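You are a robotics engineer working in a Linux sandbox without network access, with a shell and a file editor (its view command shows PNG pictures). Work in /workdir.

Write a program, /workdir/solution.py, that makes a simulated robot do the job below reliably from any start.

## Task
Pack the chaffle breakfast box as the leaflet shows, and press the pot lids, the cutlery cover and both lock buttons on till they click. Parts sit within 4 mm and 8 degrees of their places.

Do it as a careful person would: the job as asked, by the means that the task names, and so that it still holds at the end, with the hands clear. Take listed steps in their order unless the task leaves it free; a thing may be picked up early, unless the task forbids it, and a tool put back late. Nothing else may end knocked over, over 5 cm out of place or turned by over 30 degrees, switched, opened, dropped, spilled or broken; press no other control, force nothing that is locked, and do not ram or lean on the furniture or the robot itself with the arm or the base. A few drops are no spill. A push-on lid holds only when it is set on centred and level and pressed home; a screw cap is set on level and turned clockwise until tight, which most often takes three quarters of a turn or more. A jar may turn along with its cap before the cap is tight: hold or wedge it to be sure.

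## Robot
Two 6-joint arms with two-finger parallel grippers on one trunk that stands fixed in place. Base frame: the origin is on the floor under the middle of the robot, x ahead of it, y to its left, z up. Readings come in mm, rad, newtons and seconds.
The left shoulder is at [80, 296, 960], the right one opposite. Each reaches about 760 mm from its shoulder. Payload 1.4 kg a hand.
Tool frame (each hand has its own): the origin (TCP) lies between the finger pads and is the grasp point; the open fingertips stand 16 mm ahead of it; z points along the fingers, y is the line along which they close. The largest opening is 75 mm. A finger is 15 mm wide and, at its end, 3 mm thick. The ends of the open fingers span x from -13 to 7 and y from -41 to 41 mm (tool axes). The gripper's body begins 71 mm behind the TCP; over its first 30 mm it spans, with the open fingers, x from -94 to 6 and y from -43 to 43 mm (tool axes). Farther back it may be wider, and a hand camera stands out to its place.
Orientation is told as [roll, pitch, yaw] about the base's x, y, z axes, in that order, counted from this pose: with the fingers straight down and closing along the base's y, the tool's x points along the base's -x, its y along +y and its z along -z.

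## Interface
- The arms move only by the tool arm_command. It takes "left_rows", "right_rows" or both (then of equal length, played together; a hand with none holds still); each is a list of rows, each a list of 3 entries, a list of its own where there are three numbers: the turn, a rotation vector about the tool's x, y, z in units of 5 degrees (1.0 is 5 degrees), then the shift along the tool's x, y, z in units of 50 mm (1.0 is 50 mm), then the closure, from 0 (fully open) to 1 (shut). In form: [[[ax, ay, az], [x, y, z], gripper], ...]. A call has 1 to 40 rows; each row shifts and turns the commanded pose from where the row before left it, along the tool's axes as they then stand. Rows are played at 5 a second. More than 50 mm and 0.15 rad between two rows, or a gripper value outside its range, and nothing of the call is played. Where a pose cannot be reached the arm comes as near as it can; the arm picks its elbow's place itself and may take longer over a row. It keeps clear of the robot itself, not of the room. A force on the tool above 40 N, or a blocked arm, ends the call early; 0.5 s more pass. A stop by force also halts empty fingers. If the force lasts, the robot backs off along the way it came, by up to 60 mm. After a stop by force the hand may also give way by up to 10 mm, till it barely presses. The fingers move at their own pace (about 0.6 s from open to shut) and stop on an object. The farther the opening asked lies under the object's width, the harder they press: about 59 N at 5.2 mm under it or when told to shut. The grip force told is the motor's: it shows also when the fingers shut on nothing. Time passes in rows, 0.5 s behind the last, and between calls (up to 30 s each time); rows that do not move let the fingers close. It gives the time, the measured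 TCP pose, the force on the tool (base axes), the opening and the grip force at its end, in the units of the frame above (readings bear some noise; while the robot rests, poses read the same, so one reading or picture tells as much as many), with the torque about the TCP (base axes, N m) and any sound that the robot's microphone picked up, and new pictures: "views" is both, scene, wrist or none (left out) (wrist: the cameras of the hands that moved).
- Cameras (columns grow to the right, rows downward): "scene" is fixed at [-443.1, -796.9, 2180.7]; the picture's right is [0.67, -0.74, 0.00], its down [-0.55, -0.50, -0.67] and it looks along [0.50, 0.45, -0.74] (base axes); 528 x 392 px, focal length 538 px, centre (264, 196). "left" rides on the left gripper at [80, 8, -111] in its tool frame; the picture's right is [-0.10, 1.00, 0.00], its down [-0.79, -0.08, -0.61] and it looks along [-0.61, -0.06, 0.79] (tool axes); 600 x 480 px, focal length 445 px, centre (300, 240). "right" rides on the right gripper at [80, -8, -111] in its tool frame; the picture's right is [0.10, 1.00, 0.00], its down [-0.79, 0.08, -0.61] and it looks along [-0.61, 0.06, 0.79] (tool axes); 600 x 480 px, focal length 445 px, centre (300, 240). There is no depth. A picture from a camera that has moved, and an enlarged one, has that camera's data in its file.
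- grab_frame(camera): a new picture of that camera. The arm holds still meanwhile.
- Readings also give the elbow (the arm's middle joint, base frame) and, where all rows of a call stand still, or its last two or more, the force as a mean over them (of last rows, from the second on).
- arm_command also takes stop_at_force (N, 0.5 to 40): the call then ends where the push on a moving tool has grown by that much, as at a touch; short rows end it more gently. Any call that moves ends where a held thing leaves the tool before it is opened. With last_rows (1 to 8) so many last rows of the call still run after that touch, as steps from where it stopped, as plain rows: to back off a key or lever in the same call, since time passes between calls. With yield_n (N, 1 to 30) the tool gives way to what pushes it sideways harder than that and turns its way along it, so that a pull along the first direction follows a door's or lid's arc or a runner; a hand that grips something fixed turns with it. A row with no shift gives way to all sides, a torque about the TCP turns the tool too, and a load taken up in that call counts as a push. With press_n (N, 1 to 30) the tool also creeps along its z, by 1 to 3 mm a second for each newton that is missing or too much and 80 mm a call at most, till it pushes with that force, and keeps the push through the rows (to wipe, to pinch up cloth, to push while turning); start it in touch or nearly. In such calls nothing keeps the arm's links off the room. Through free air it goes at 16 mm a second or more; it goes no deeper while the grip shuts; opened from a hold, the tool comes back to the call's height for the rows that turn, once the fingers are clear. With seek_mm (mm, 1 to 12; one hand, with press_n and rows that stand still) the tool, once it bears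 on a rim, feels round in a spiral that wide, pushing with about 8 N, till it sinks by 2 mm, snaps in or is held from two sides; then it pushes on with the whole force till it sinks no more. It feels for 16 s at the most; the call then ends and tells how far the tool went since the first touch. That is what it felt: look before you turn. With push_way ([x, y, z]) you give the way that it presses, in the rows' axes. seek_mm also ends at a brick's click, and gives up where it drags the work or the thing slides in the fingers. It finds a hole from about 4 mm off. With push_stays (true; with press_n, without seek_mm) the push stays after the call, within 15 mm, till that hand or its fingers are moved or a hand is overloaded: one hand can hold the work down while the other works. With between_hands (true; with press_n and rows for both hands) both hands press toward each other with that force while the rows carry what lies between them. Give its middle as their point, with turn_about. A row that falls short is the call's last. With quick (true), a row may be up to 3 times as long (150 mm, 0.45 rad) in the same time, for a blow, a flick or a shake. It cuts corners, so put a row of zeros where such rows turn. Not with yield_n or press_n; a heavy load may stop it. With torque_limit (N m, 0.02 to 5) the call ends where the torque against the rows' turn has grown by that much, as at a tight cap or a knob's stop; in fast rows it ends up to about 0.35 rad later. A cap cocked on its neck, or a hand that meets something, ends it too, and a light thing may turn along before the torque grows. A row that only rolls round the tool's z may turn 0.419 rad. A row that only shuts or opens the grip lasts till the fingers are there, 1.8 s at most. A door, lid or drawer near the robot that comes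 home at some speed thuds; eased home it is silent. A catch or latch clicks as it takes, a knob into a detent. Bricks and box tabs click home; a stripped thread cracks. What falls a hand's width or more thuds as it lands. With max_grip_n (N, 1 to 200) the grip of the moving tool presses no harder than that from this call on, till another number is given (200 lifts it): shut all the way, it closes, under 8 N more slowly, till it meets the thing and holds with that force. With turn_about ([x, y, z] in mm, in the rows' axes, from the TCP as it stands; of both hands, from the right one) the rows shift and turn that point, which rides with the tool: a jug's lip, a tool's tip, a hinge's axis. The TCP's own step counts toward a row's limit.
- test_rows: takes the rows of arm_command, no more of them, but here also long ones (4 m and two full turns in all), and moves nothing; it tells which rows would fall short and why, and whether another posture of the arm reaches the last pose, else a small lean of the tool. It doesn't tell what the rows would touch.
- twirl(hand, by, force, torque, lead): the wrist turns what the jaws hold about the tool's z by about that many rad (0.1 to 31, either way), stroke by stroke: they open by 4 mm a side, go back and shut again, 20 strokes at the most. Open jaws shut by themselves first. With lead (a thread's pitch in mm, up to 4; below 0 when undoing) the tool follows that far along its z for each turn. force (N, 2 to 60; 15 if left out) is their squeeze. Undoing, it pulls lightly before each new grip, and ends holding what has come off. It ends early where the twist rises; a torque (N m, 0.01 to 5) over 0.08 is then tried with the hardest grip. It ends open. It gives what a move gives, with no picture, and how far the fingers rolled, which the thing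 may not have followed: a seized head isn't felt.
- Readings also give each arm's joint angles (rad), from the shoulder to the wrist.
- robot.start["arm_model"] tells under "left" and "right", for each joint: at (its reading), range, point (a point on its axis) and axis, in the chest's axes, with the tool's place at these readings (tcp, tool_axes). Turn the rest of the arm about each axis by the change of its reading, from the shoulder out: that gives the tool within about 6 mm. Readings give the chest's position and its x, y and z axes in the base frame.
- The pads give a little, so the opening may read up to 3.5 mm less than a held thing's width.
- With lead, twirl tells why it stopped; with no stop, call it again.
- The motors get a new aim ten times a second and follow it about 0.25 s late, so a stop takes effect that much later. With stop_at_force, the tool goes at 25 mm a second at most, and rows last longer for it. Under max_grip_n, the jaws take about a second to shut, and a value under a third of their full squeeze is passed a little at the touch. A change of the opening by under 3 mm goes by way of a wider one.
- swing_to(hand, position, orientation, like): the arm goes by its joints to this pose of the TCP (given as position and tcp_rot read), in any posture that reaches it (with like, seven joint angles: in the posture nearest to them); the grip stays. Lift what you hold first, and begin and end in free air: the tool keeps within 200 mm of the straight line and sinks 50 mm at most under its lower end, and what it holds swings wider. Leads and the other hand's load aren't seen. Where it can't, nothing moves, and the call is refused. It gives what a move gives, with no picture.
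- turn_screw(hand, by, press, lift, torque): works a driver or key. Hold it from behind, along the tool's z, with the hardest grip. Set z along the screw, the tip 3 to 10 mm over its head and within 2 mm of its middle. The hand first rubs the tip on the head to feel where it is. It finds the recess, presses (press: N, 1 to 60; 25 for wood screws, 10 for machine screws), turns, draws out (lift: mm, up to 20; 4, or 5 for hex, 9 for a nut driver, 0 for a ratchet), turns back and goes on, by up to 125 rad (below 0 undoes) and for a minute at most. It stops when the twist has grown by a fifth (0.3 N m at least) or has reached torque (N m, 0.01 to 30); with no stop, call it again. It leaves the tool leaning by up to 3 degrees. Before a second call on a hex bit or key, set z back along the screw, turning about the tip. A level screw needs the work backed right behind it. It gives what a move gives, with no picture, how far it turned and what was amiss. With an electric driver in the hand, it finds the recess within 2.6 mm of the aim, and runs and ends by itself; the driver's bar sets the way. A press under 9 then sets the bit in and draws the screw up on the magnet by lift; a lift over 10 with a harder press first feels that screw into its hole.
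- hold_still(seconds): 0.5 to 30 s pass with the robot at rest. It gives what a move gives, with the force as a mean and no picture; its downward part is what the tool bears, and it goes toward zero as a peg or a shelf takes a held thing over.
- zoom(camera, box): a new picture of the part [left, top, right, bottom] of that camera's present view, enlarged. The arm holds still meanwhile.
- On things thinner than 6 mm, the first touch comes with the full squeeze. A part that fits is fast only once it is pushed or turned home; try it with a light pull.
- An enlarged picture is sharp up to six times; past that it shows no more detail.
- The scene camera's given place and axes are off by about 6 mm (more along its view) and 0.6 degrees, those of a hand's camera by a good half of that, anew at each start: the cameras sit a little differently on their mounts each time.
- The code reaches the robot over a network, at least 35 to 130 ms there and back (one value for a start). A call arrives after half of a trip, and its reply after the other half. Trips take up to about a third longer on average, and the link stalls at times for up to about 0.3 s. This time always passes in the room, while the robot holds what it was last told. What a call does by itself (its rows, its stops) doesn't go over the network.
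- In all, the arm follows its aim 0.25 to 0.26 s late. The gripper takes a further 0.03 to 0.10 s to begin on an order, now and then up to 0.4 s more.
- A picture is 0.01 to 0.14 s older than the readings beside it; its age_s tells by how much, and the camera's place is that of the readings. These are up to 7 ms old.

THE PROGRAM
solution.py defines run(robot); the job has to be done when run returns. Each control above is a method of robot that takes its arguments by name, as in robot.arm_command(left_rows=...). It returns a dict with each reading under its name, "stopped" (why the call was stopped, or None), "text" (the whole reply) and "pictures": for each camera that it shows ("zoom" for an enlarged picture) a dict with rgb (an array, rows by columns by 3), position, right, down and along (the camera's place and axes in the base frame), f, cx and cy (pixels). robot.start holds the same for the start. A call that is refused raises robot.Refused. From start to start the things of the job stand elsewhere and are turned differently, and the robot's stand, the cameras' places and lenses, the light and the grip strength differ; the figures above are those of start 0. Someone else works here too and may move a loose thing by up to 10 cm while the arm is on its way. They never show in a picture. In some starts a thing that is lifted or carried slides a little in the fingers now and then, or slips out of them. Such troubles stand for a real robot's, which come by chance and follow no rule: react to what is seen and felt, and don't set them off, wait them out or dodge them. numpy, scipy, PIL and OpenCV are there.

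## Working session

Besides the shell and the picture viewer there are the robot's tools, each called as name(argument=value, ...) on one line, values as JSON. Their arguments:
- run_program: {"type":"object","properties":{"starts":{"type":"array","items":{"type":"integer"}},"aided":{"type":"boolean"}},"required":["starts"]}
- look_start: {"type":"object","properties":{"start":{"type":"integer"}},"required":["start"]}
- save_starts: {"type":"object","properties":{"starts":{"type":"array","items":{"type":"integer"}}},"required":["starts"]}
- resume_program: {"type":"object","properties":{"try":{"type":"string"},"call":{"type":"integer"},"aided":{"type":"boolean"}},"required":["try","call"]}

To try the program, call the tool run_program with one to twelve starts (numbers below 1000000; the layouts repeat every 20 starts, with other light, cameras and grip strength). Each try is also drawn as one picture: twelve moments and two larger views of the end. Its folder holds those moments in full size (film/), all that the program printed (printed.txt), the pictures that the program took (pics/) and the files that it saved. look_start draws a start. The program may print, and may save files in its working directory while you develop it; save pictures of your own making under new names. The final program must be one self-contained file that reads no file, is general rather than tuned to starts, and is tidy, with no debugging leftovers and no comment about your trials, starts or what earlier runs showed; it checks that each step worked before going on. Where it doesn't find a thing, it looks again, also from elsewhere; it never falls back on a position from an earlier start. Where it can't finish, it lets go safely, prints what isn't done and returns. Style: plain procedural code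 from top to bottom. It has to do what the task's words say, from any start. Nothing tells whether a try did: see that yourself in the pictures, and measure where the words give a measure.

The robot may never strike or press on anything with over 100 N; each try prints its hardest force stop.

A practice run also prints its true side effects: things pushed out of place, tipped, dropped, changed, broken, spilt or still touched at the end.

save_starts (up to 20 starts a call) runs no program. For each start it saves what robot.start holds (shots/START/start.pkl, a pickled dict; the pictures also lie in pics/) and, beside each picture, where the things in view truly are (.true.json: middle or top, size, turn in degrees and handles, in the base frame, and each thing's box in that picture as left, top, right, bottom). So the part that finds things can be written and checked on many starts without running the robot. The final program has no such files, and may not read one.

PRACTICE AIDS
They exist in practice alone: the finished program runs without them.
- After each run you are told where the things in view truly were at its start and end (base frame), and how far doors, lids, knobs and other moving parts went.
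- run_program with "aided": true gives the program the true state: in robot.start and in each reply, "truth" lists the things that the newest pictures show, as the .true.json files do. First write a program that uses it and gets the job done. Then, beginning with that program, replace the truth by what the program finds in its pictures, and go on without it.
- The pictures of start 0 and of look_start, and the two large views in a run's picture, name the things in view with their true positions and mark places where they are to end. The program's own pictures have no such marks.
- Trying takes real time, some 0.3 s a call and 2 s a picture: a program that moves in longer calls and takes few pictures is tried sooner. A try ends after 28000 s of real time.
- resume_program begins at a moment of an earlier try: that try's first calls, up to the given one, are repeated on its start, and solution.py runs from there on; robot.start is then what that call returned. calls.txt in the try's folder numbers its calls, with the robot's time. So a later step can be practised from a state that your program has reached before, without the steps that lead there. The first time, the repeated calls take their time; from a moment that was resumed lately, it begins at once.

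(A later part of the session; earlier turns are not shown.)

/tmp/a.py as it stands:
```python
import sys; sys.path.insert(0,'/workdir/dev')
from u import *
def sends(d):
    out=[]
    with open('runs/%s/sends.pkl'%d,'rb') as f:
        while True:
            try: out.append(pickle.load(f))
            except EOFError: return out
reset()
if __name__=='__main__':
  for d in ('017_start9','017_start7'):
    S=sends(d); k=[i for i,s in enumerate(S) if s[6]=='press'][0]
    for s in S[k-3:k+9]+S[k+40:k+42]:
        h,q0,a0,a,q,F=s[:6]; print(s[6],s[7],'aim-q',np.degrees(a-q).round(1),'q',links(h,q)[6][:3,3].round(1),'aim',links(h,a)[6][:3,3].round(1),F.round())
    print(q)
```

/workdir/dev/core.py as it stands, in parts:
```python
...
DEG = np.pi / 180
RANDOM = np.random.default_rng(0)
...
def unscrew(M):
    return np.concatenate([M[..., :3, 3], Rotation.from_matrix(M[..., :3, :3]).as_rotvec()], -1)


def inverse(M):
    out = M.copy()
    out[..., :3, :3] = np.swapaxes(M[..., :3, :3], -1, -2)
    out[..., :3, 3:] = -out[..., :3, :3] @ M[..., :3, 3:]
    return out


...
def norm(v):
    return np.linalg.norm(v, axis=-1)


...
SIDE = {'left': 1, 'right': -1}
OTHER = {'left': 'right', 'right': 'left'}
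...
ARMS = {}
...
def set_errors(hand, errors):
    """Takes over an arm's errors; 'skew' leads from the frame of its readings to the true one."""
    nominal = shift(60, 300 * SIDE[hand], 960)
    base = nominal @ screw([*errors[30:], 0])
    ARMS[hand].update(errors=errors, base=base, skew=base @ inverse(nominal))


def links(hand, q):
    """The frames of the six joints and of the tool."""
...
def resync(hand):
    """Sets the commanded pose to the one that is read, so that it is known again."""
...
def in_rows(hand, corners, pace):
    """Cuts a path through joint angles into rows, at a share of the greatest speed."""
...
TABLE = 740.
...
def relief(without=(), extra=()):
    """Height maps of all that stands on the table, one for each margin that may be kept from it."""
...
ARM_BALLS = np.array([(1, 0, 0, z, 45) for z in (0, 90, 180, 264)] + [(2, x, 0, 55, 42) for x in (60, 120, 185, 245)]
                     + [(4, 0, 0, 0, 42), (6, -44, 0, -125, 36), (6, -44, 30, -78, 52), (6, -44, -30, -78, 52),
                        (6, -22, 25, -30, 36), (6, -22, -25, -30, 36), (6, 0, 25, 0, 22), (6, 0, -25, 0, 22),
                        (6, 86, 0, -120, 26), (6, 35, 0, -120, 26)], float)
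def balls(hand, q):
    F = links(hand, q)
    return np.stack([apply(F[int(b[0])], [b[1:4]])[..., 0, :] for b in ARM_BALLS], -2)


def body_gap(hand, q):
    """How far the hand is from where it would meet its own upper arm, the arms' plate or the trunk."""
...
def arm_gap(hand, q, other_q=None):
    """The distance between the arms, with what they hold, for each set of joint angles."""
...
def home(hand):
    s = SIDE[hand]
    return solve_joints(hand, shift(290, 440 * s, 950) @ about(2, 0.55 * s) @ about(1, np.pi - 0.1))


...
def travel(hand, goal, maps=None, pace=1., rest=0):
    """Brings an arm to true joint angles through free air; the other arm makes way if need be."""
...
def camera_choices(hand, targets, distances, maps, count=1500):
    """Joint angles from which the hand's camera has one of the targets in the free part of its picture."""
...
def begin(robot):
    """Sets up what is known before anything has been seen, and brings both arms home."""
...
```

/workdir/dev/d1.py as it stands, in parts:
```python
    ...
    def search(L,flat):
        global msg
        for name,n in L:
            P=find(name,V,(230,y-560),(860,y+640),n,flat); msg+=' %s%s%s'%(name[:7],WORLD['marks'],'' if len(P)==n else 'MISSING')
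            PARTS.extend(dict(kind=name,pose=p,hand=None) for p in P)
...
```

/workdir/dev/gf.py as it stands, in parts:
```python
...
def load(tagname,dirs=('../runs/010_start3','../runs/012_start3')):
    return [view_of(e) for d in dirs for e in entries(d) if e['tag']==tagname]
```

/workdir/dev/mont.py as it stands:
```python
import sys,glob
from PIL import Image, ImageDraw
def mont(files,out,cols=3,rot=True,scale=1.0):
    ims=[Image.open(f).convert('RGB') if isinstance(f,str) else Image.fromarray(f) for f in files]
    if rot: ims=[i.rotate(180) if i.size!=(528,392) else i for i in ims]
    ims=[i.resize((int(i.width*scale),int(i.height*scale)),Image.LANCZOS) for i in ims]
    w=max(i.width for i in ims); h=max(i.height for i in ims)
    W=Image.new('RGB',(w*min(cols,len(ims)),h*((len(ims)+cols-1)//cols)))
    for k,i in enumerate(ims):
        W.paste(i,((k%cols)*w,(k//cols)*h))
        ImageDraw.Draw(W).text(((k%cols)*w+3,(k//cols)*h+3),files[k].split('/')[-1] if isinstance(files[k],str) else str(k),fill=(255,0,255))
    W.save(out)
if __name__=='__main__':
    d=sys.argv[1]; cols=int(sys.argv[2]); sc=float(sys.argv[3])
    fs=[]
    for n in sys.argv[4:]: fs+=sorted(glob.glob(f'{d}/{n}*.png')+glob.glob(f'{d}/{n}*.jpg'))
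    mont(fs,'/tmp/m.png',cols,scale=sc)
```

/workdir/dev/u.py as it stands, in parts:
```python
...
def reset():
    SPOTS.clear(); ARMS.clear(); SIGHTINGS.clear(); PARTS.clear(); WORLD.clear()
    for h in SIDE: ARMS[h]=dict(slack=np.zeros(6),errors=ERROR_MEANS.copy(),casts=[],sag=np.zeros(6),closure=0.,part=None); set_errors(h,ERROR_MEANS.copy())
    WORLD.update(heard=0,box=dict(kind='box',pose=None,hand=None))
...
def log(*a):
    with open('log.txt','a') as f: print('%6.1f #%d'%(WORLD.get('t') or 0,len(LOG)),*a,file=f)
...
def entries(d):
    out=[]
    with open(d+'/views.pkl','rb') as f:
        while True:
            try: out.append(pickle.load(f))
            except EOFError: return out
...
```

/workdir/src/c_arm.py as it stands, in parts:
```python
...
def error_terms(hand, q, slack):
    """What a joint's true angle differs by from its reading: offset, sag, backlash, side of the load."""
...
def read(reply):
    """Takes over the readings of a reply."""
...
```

```bash
cd /workdir
cat > /tmp/b.py <<'E'
exec(open('/tmp/a.py').read().split("if __name__")[0])
import re,glob
for d in sorted(glob.glob('runs/017_start*')):
    E=entries(d); seen=set()
    for l in open(d+'/log.txt'):
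        m=re.match(r'\s*([\d.]+) c\d+ p(\d+) .*TEXT (\w+) hand out of reach.*short by ([\d.]+) mm(.*) q (\[.*\])',l)
        if m:
            h=m[3]; q=np.delete(eval(m[6]),2); oq=E[int(m[2])-1]['states'][OTHER[h]][0]
            key=tuple(oq.round(1))
            if key in seen: continue
            seen.add(key)
            a,b=balls(h,q),balls(OTHER[h],oq); g=norm(a[:,None]-b)-ARM_BALLS[:,4:]-ARM_BALLS[:,4]; i,j=np.unravel_index(g.argmin(),g.shape)
            print(d[-8:],m[1],h,m[4],'lean' in m[5],'gap %.0f'%g.min(),ARM_BALLS[i,:4],ARM_BALLS[j,:4],q,oq)
# sag regression
for d in sorted(glob.glob('runs/017_start*')):
    S=sends(d[5:])[:500]
    for h in SIDE:
        R=[(s[3]-s[4],np.tanh((s[4]-s[1])/(0.3*DEG)),np.diag(error_terms(h,s[4],np.zeros(6))[:,6:12])) for s in S if s[0]==h and s[6]=='travel' and abs(s[3]-s[4]).max()<4*DEG]
        e,dr,tq=map(np.array,zip(*R)); out=[]
        for j in (1,2,3,4):
            A=np.c_[np.ones(len(e)),tq[:,j]]; c=np.linalg.lstsq(A,e[:,j]/DEG,rcond=None)[0]; out.append('%5.2f %5.2f*T(%.1f) sd%.2f'%(*c,tq[:,j].mean(),(e[:,j]/DEG-A@c).std()))
        print(d[-8:],h[0],len(e),' | '.join(out))
E
python3 /tmp/b.py
```

```text
7_start0 804.1 left 7.0 False gap 18 [  6. -44. -30. -78.] [  6. -22.  25. -30.] [ 0.78  1.1   0.63  1.39  1.56 -0.82] [ 0.21  0.22  1.91  0.65  1.07 -0.96]
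7_start0 1728.3 left 14.0 False gap -18 [  6. -22. -25. -30.] [  6. -44.  30. -78.] [ 0.21  0.44  1.5   0.97  0.93 -1.14] [ 0.76  0.81  1.14  0.79  1.45 -0.32]
_start17 999.5 right 3.0 False gap 47 [  6. -44. -30. -78.] [  6. -22.  25. -30.] [0.42 0.79 1.41 0.93 1.6  1.73] [ 1.21  0.64  1.48  0.76  2.25 -0.41]
7_start2 2366.1 left 23.0 False gap 372 [   6.   86.    0. -120.] [  1.   0.   0. 180.] [ 0.49 -0.36  1.69  1.06  1.77  0.89] [-0.03  0.13  1.39  1.44  1.89  0.15]
7_start2 2520.9 left 26.0 False gap 154 [  6. -44. -30. -78.] [  6. -44.  30. -78.] [1.02 0.34 1.56 0.61 1.93 1.1 ] [-0.18  0.06  1.46  1.34  1.66  0.15]
7_start3 709.0 right 6.0 True gap 27 [  6. -44.  30. -78.] [ 6.  0. 25.  0.] [ 0.55  0.84  1.2   1.01  1.57 -0.79] [1.17 0.49 1.71 0.52 2.3  0.01]
7_start7 416.2 right 14.0 False gap 41 [  6. -44. -30. -78.] [  6. -22.  25. -30.] [ 0.59  0.71  1.62  0.56  1.55 -1.04] [ 0.46  0.56  1.39  0.94  1.17 -1.09]
7_start9 948.1 left 17.0 False gap -38 [  2. 185.   0.  55.] [ 2. 60.  0. 55.] [1.05 0.67 1.23 0.56 2.11 0.36] [ 0.93  1.06  0.92  0.84  1.62 -1.84]
7_start0 l 73 -0.26  0.04*T(8.7) sd0.54 | -0.96  0.19*T(4.9) sd0.84 |  0.30 -0.88*T(0.4) sd0.54 |  0.02 -1.53*T(0.0) sd0.23
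7_start0 r 48 -0.85  0.13*T(7.1) sd0.48 |  1.31 -0.32*T(4.8) sd0.70 |  0.08  0.15*T(0.4) sd0.54 |  0.26 -0.49*T(0.1) sd0.44
_start17 l 67 -0.34  0.05*T(8.1) sd0.47 | -0.25  0.04*T(5.0) sd0.75 |  0.42 -0.81*T(0.5) sd0.56 | -0.08 -1.36*T(0.0) sd0.23
_start17 r 49  0.00  0.05*T(7.7) sd0.35 |  1.17 -0.34*T(4.9) sd0.56 |  0.28 -0.24*T(0.4) sd0.41 |  0.00 -1.79*T(0.0) sd0.24
7_start2 l 122 -0.24  0.06*T(8.4) sd0.47 | -0.77  0.05*T(4.9) sd0.80 |  0.37 -0.47*T(0.4) sd0.67 |  0.03 -2.42*T(0.0) sd0.43
7_start2 r 90 -0.27  0.04*T(7.1) sd0.41 | -0.18  0.06*T(4.9) sd0.65 |  0.03 -0.28*T(0.4) sd0.44 | -0.08 -1.15*T(-0.0) sd0.21
7_start3 l 83 -0.44  0.06*T(8.9) sd0.46 |  0.32 -0.12*T(5.0) sd0.66 |  0.22 -0.17*T(0.4) sd0.42 |  0.01 -1.12*T(-0.0) sd0.21
7_start3 r 42 -0.20  0.05*T(7.3) sd0.42 |  1.38 -0.35*T(5.0) sd0.72 |  0.25 -0.04*T(0.4) sd0.53 | -0.06 -1.03*T(0.0) sd0.21
7_start7 l 52  0.08  0.00*T(8.4) sd0.53 | -0.13  0.03*T(4.9) sd0.67 |  0.13 -0.52*T(0.3) sd0.48 |  0.11 -1.65*T(0.1) sd0.26
7_start7 r 52 -0.55  0.07*T(7.5) sd0.49 |  0.02 -0.02*T(4.8) sd0.68 |  0.09 -0.14*T(0.3) sd0.52 |  0.02 -0.79*T(0.0) sd0.24
7_start9 l 62 -0.57  0.05*T(9.4) sd0.35 | -0.02  0.03*T(5.0) sd0.50 | -0.00 -0.34*T(0.4) sd0.34 | -0.08 -1.77*T(-0.0) sd0.23
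7_start9 r 84 -0.21  0.06*T(7.9) sd0.37 |  1.03 -0.31*T(5.0) sd0.62 |  0.34 -0.25*T(0.4) sd0.44 |  0.03 -1.72*T(0.0) sd0.24
```

```bash
cd /workdir && grep -h -A6 "hand_over" runs/017_start*/log.txt | grep -v "settle\|way_down\|stops so far: [0-9]*$" | sed 's/  */ /g' | cut -c1-200 | head -40
```

```text
 409.1 c288 p77 hand_over left short divider [348. 19. 899.] [ 7. 0. 14.] mark 5.77
 416.8 c293 p79 observe short divider s0.87 d[ 0.5 0.6 2. -0. -0.7 -0.1] warp [-0.4 -0.4 -0.3 0.1 -0. 0. ] truth-mine [-1. 0.1 -0.1]
 430.1 c302 p80 hand_over right short divider [ 428. -126. 865.] [-5. 0. 52.] mark 10.62
 437.7 c307 p82 observe short divider s0.88 d[ 0. 0.3 -0.8 0.4 -0.3 0.1] warp [-0. -0.1 -0. 0. -0. 0. ] truth-mine [ 1.1 -0.9 1. ]
 450.0 c317 p83 set_down left short divider [ 407. -122. 743.] drop 0.00 lean30 roll0
 461.1 c322 p85 observe box s0.87 d[ 0. -0. -0. 0. -0. -0.1] short divider s0.96 d[ 1.3 0.4 0.6 -0.1 -0.2 -0.2] warp [-0. -0. -0. -0. -0. -0.] truth-mine [ 1.3 -0.3 -0.9]
 489.0 c335 p85 lower -> [56. 51. 37.4 23.8 10.1 -3.5] left 0.62 F [-1. 1. 2.] xy [-0.1 0.2]
--
 511.8 c352 p89 hand_over left sausage [379. 63. 869.] [-32. -8. 2.] mark 7.92
 520.3 c357 p91 observe sausage s0.88 d[0.4 0.5 0.3 0.1 0.1 0.1] warp [-0. 0.3 0.1 -0. -0. 0. ] truth-mine [ 0.6 -0.1 1.3]
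 530.9 c364 p92 set_down right sausage [ 347. -119. 744.] drop 0.00 lean14 roll14
 540.8 c368 p94 observe box s0.76 d[-0.2 -0.3 0. -0. -0. 0.2] sausage s0.98 d[-2.2 0.3 0.7 0.1 0.5 0.2] warp [-0. 0.4 0.5 -0. -0.2 -0.1] truth-mine [ 0.7 -0.3 1. ]
 551.0 c377 p94 lower -> [ 7. 2. -3.5] left -0.22 F [1. 0. 1.] xy [-0.1 -0.1]
--
 579.6 c396 p98 hand_over left sausage [308. 32. 909.] [36. -0. -2.] mark 9.08
 589.6 c401 p100 observe sausage s0.85 d[ 3. 0.2 0.1 -0.1 -0.1 0. ] warp [-0.8 0.6 -0.1 -0. -0.1 -0. ] truth-mine [2.4 0.6 0.2]
 603.7 c411 p101 set_down right sausage [ 384. -122. 744.] drop 0.00 lean11 roll10
 611.8 c415 p103 observe box s0.77 d[-0. -0.1 0. 0. -0. 0. ] sausage s0.98 d[-2.3 -0.4 0.4 -0.2 0.4 0.3] warp [-0.2 0.6 -0.1 -0.1 -0. -0.1] truth-mine [-0.4 -0.7 1.1]
 622.1 c424 p103 lower -> [ 7. 2. -3.5] left -0.59 F [-0. -1. 4.] xy [1.1 0.3]
--
 913.7 c639 p142 hand_over left chaffle [304. -82. 853.] [14. 0. 45.] mark 7.24
 923.6 c644 p144 observe chaffle s0.90 d[ 1.6 0.7 0.5 0.6 0.2 -0.1] warp [ 0.3 0. -0.1 0.1 0. -0. ] truth-mine [1.1 1.6 0.9]
 934.4 c652 p144 recover !!! no free way for the left arm [60.5, 12.3]
 934.4 c652 p144 set_down right chaffle [361. -9. 744.] drop 3.89 lean8 roll0
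 934.4 c652 p144 recover !!! no free way for the left arm [60.5, 12.3]
--
 435.8 c354 p87 hand_over left sausage [362. -39. 884.] [ 1. -13. 10.] mark 9.18
 443.7 c359 p89 observe sausage s1.00 d[-0.2 -0.3 0.2 -0.2 -0.2 0.5] warp [-0.4 -0. -0.4 0. -0.1 0. ] truth-mine [ 0.8 -1.6 1.7]
 455.8 c368 p90 set_down right sausage [ 548. -108. 744.] drop 4.85 lean12 roll12
 462.3 c372 p92 observe box s0.73 d[ 0.1 0.7 0. -0. 0. -0. ] sausage s0.93 d[-2.4 -0.7 0.9 -0.6 0.2 0.5] warp [-0.4 0.4 0.3 0. -0. 0. ] truth-mine [-0. -0.1 0.3]
 470.6 c380 p92 lower -> [7. 4.9] left 6.90 F [-3. -2. 0.] xy [ 1.1 -0.4]
--
 492.9 c398 p96 hand_over left sausage [334. 128. 967.] [ 1. -0. -3.] mark 6.91
 504.6 c404 p98 observe sausage s0.90 d[ 0.7 -0.1 -0.4 -0.3 0.1 0.2] warp [-0.4 -0.2 -0.1 0.1 -0.1 0.1] truth-mine [-2.9 5.9 -0.1]
 504.6 c404 p98 recover !!! the right arm cannot go straight there [19.1, 37.6]
 504.6 c404 p98 hand_over left sausage [373. -70. 873.] [-12. -10. -0.] mark 6.44
 517.2 c410 p100 observe sausage s0.92 d[-0.1 -0.1 0.1 0. 0.2 -0. ] warp [-0.5 -1.4 -0.2 0.1 -0.1 0. ] truth-mine [-1.3 2.7 3.7]
 529.0 c418 p101 set_down right sausage [ 514. -106. 744.] drop 3.82 lean5 roll5
 537.1 c422 p103 observe box s0.76 d[ 0.7 -0.7 -0. 0.1 -0. 0. ] sausage s0.96 d[-0.7 0.7 0.5 0.5 0.7 0.2] warp [-0.2 -0.3 -0.1 -0.1 -0. -0.1] truth-mine [0.2 0.9 1.1]
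 543.1 c427 p103 lower -> [7. 3.8] left 2.94 F [-10. -3. 1.] xy [-0.8 -1.4]
```

```bash
cd /workdir && ls runs/017_start3/film | tail -3; python3 - <<'E'
import cv2,glob,numpy as np
f=sorted(glob.glob('/workdir/runs/017_start3/film/*'))
im=cv2.imread('/workdir/runs/017_start3/film.png'); print(im.shape)
cv2.imwrite('/tmp/m.png',im[600:])
E
grep -h -B12 -m1 "leant" runs/017_start3/log.txt | cut -c1-150 | tail -4; grep -h "leant" runs/017_start*/log.txt | sed 's/.*| the/the/' | cut -c1-140
```

```text
09_526s.png
10_684s.png
11_725s.png
(1000, 1280, 3)
 687.9 c506 p137 way_down -> 4.25
 687.9 c506 p137 set_down right chaffle [477. -42. 743.] drop 0.00 lean1 roll0
 699.5 c511 p139  observe box s0.82 d[-0.4  0.7  0.  -0.   0.   0.3] chaffle s0.93 d[-0.2 -0.2 -0.3 -0.1  0.2 -0.1] warp [ 0. -0. -0. -0.  0.  0.] tru
 709.0 c513 p139  TEXT right hand out of reach, approached as far as the arm can: row 25 (row 25: the arm would meet the other arm; short by 6.0 mm an
the right upper arm leant on something, up to 6 N q [0.545, 0.843, 0.0, 1.204, 1.012, 1.571, -0.794]
the right upper arm leant on something, up to 6 N q [0.546, 0.845, 0.0, 1.063, 1.134, 1.569, -0.827]
the right forearm leant on something, up to 7 N q [0.546, 0.846, 0.0, 1.045, 1.14, 1.567, -0.843]
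the right forearm leant on something, up to 7 N q [0.546, 0.846, 0.0, 1.025, 1.145, 1.567, -0.855]
the right forearm leant on something, up to 9 N q [0.543, 0.843, 0.0, 0.787, 1.365, 1.567, -0.859]
```

View /tmp/m.png

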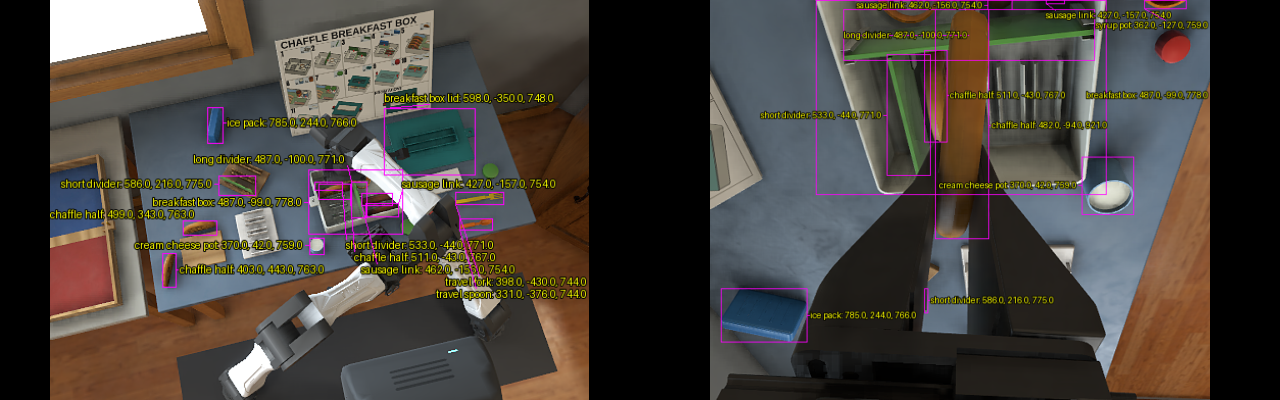

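```bash
cd /workdir && cat > solution.py <<'E'
import sys; sys.path.insert(0,'/workdir/dev')
from u import *
import core,re
def run(robot):
    core.begin(robot); out=[]; t0=time.time()
    for h in SIDE: set_errors(h,np.zeros(35)); 
    core.read(robot.hold_still(seconds=0.5))
    for h in SIDE: core.resync(h)
    maps=relief()
    for k in range(8):
        still=('left','right')[k%2]; mv=OTHER[still]
        core.travel(mv,home(mv),maps)
        q=camera_choices(still,(480,-120*SIDE[still],TABLE+60),(200,400),maps); q=q[arm_gap(still,q)>90]
        core.travel(still,q[0],maps); core.resync(still); core.resync(mv)
        a=ARMS[mv]['aim']; Q=RANDOM.uniform([-0.3,0,0.5,-1,0.6,-2],[1.4,1.3,2.4,1.5,2.5,2],(6000,6))
        Q=Q[(body_gap(mv,Q)>10)&(links(mv,Q)[6][:,2,3]>760)]; Q=Q[arm_gap(mv,Q)<15]; n=0
        for goal in Q[:200]:
            dense=np.linspace(a,goal,200); g=arm_gap(mv,dense); i=np.argmax(g<100); j=np.argmax(g<-10) if (g<-10).any() else 199
            if i<2 or body_gap(mv,dense).min()<5: continue
            first=in_rows(mv,[a,dense[i]],2.5)
            if len(first)>16: continue
            path=np.vstack([a,first,np.linspace(dense[i],dense[j],41-len(first))[1:]]); T=links(mv,path)[6]; st=unscrew(inverse(T[:-1])@T[1:])
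            try: tx=robot.test_rows(**{mv+'_rows':[[(v[3:]/(5*DEG)).tolist(),(v[:3]/50).tolist(),0.] for v in st]})['text']
            except robot.Refused as e: tx='REF '+str(e)
            out.append((mv,path,ARMS[still]['q'].copy(),ARMS[still]['aim'].copy(),tx)); n+=1
            if n>=45 or time.time()-t0>(k+1)*50: break
        pickle.dump(out,open('coll.pkl','wb'))
E
```

```text
(no output)
```

run_program(starts=[3])

```text
start 3: the program ran to its end; ended at 123 s after 399 calls; force stops 0; side effects: none; picture: runs/018_start3/film.png
truly, at the start (base frame, mm): breakfast box middle [556.0, -47.0, 778.0], turned -89.0 degrees; long divider middle [636.0, 182.0, 775.0], turned -103.0 degrees; short divider middle [605.0, 190.0, 775.0], turned -103.0 degrees; short divider middle [574.0, 197.0, 775.0], turned -103.0 degrees; ice pack middle [790.0, 367.0, 766.0], turned 100.0 degrees; chaffle half middle [499.0, 343.0, 763.0], turned 91.0 degrees; chaffle half middle [364.0, 101.0, 763.0], turned 10.0 degrees; chaffle half middle [403.0, 443.0, 763.0], turned -21.0 degrees; chaffle half middle [361.0, 357.0, 769.0], turned 173.0 degrees; sausage link middle [343.0, 296.0, 750.0], turned -7.0 degrees; sausage link middle [545.0, 420.0, 750.0], turned 101.0 degrees; syrup pot middle [362.0, -127.0, 759.0], turned 49.0 degrees; cream cheese pot middle [370.0, 42.0, 759.0], turned 81.0 degrees; breakfast box lid middle [598.0, -350.0, 748.0], turned -90.0 degrees; travel fork middle [398.0, -430.0, 744.0], turned -94.0 degrees; travel spoon middle [331.0, -376.0, 744.0], turned -92.0 degrees
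truly, at the end (base frame, mm): breakfast box middle [556.0, -47.0, 778.0], turned -89.0 degrees; long divider middle [636.0, 182.0, 775.0], turned -103.0 degrees; short divider middle [605.0, 190.0, 775.0], turned -103.0 degrees; short divider middle [574.0, 197.0, 775.0], turned -103.0 degrees; ice pack middle [790.0, 367.0, 766.0], turned 100.0 degrees; chaffle half middle [499.0, 343.0, 763.0], turned 91.0 degrees; chaffle half middle [364.0, 101.0, 763.0], turned 10.0 degrees; chaffle half middle [403.0, 443.0, 763.0], turned -21.0 degrees; chaffle half middle [361.0, 357.0, 769.0], turned 173.0 degrees; sausage link middle [343.0, 296.0, 750.0], turned -7.0 degrees; sausage link middle [545.0, 420.0, 750.0], turned 101.0 degrees; syrup pot middle [362.0, -127.0, 759.0], turned 49.0 degrees; cream cheese pot middle [370.0, 42.0, 759.0], turned 81.0 degrees; breakfast box lid middle [598.0, -350.0, 748.0], turned -90.0 degrees; travel fork middle [398.0, -430.0, 744.0], turned -94.0 degrees; pot lid middle [388.0, -51.0, 745.0], turned -171.0 degrees
```

```bash
cd /workdir; cat > /tmp/c.py <<'E'
import pickle
D=pickle.load(open('runs/018_start3/coll.pkl','rb')); print(len(D))
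for d in D[:3]+D[-2:]: print(d[-1][:500].replace('\n',' | '))
E
python3 /tmp/c.py
```

```text
360
right hand would fall short: row 40 (row 40: the arm would meet the other arm; short by 6.0 mm and 0.017 rad; no clear posture reaches the last pose from here; it does with the tool turned by [0.017, -0.087, 0.244] rad about the base axes)
right hand would fall short: row 36, 37, 38, 39, 40 (row 36: the arm would meet the other arm; short by 4.0 mm and 0.017 rad; no clear posture reaches the last pose from here)
every row is in reach
every row is in reach
every row is in reach
```

```bash
cd /workdir && cat > dev/coll.py <<'E'
import sys; sys.path.insert(0,'/workdir/dev')
from u import *
import re
reset()
for h in SIDE: set_errors(h,np.zeros(35))
D=pickle.load(open('/workdir/runs/018_start3/coll.pkl','rb')); HIT=[];FREE=[]
for mv,path,q,aim,tx in D:
    m=re.search(r'\(row (\d+): ([^;]*);',tx); n=int(m[1]) if m else 41
    if m and 'other arm' in m[2]: HIT.append((mv,path[n],aim))
    FREE+=[(mv,p,aim) for p in path[max(n-3,1):n]]
def pair(mv,q,oq):
    a,b=balls(mv,q),balls(OTHER[mv],oq); g=norm(a[:,None]-b)-ARM_BALLS[:,4:]-ARM_BALLS[:,4]; i,j=np.unravel_index(g.argmin(),g.shape); return g.min(),i,j
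if __name__=='__main__':
    H=np.array([pair(*h) for h in HIT]); F=np.array([pair(*h) for h in FREE]); print(len(H),np.percentile(H[:,0],[0,10,50,90,100]),len(F),np.percentile(F[:,0],[0,10,50]))
    for k in np.argsort(-H[:,0])[:14]: print(H[k,0].round(),ARM_BALLS[int(H[k,1])],ARM_BALLS[int(H[k,2])])
E
python3 dev/coll.py
```

```text
148 [-12.46  -7.23   7.06  31.6   54.75] 1080 [-14.74 -11.06  -4.68]
55.0 [  2. 245.   0.  55.  42.] [ 4.  0.  0.  0. 42.]
51.0 [  2. 185.   0.  55.  42.] [ 4.  0.  0.  0. 42.]
49.0 [  6. -44.  30. -78.  52.] [  6. -44. -30. -78.  52.]
48.0 [  2. 245.   0.  55.  42.] [  6. -44. -30. -78.  52.]
48.0 [  2. 245.   0.  55.  42.] [  6. -44. -30. -78.  52.]
47.0 [   6.   86.    0. -120.   26.] [  6. -44.  30. -78.  52.]
43.0 [ 4.  0.  0.  0. 42.] [ 4.  0.  0.  0. 42.]
39.0 [  2. 245.   0.  55.  42.] [  6. -44. -30. -78.  52.]
39.0 [   6.   86.    0. -120.   26.] [ 4.  0.  0.  0. 42.]
35.0 [ 4.  0.  0.  0. 42.] [  6. -22. -25. -30.  36.]
35.0 [   6.   86.    0. -120.   26.] [  6. -44. -30. -78.  52.]
35.0 [   6.   86.    0. -120.   26.] [  6. -44.  30. -78.  52.]
34.0 [  2. 185.   0.  55.  42.] [  6. -44. -30. -78.  52.]
33.0 [  2. 245.   0.  55.  42.] [  6. -44. -30. -78.  52.]
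```

```bash
cd /workdir && ls src dev && wc -l src/*.py dev/*.py
```

```text
dev:
__pycache__
build.py
col0.py
col1.py
col2.py
col3.py
coll.py
core.py
d1.py
d2.py
dm.py
drv.py
drv_survey.py
em.py
em2.py
fake.py
g1.py
g2.py
g3.py
g4.py
g5.py
geo.py
geo2.py
geo3.pkl
geo3.py
gf.py
gf1.py
gf2.py
ident0.py
ident1.py
k.py
kin0.py
lag.py
lay.py
lg.py
m1.py
mont.py
p1.py
rect.py
sfm.py
sfm1.pkl
sfm3.pkl
sfm4.pkl
sfm7.pkl
sfm8.pkl
sv.py
t1.py
t2.py
t3.py
t4.py
t5.py
t6.py
t7.py
t8.py
u.py
v0.py

src:
a_geometry.py
b_models.py
c_arm.py
d_space.py
e_vision.py
f_looking.py
g_finding.py
h_grips.py
i_observing.py
j_handling.py
k_job.py
   140 src/a_geometry.py
   125 src/b_models.py
   223 src/c_arm.py
   197 src/d_space.py
   342 src/e_vision.py
   140 src/f_looking.py
   211 src/g_finding.py
   307 src/h_grips.py
   164 src/i_observing.py
   216 src/j_handling.py
   223 src/k_job.py
     3 dev/build.py
    17 dev/col0.py
    14 dev/col1.py
    15 dev/col2.py
     8 dev/col3.py
    15 dev/coll.py
  2288 dev/core.py
    28 dev/d1.py
    10 dev/d2.py
    11 dev/dm.py
   115 dev/drv.py
    35 dev/drv_survey.py
    48 dev/em.py
    16 dev/em2.py
    24 dev/fake.py
    13 dev/g1.py
    15 dev/g2.py
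     9 dev/g3.py
    11 dev/g4.py
    14 dev/g5.py
    52 dev/geo.py
    49 dev/geo2.py
    13 dev/geo3.py
    30 dev/gf.py
    54 dev/gf1.py
    49 dev/gf2.py
    51 dev/ident0.py
    34 dev/ident1.py
   121 dev/k.py
    24 dev/kin0.py
    22 dev/lag.py
    12 dev/lay.py
     7 dev/lg.py
    13 dev/m1.py
    17 dev/mont.py
     7 dev/p1.py
    23 dev/rect.py
    62 dev/sfm.py
     6 dev/sv.py
    14 dev/t1.py
    36 dev/t2.py
    12 dev/t3.py
     6 dev/t4.py
    42 dev/t5.py
    22 dev/t6.py
    22 dev/t7.py
    46 dev/t8.py
    94 dev/u.py
    95 dev/v0.py
  6032 total
```

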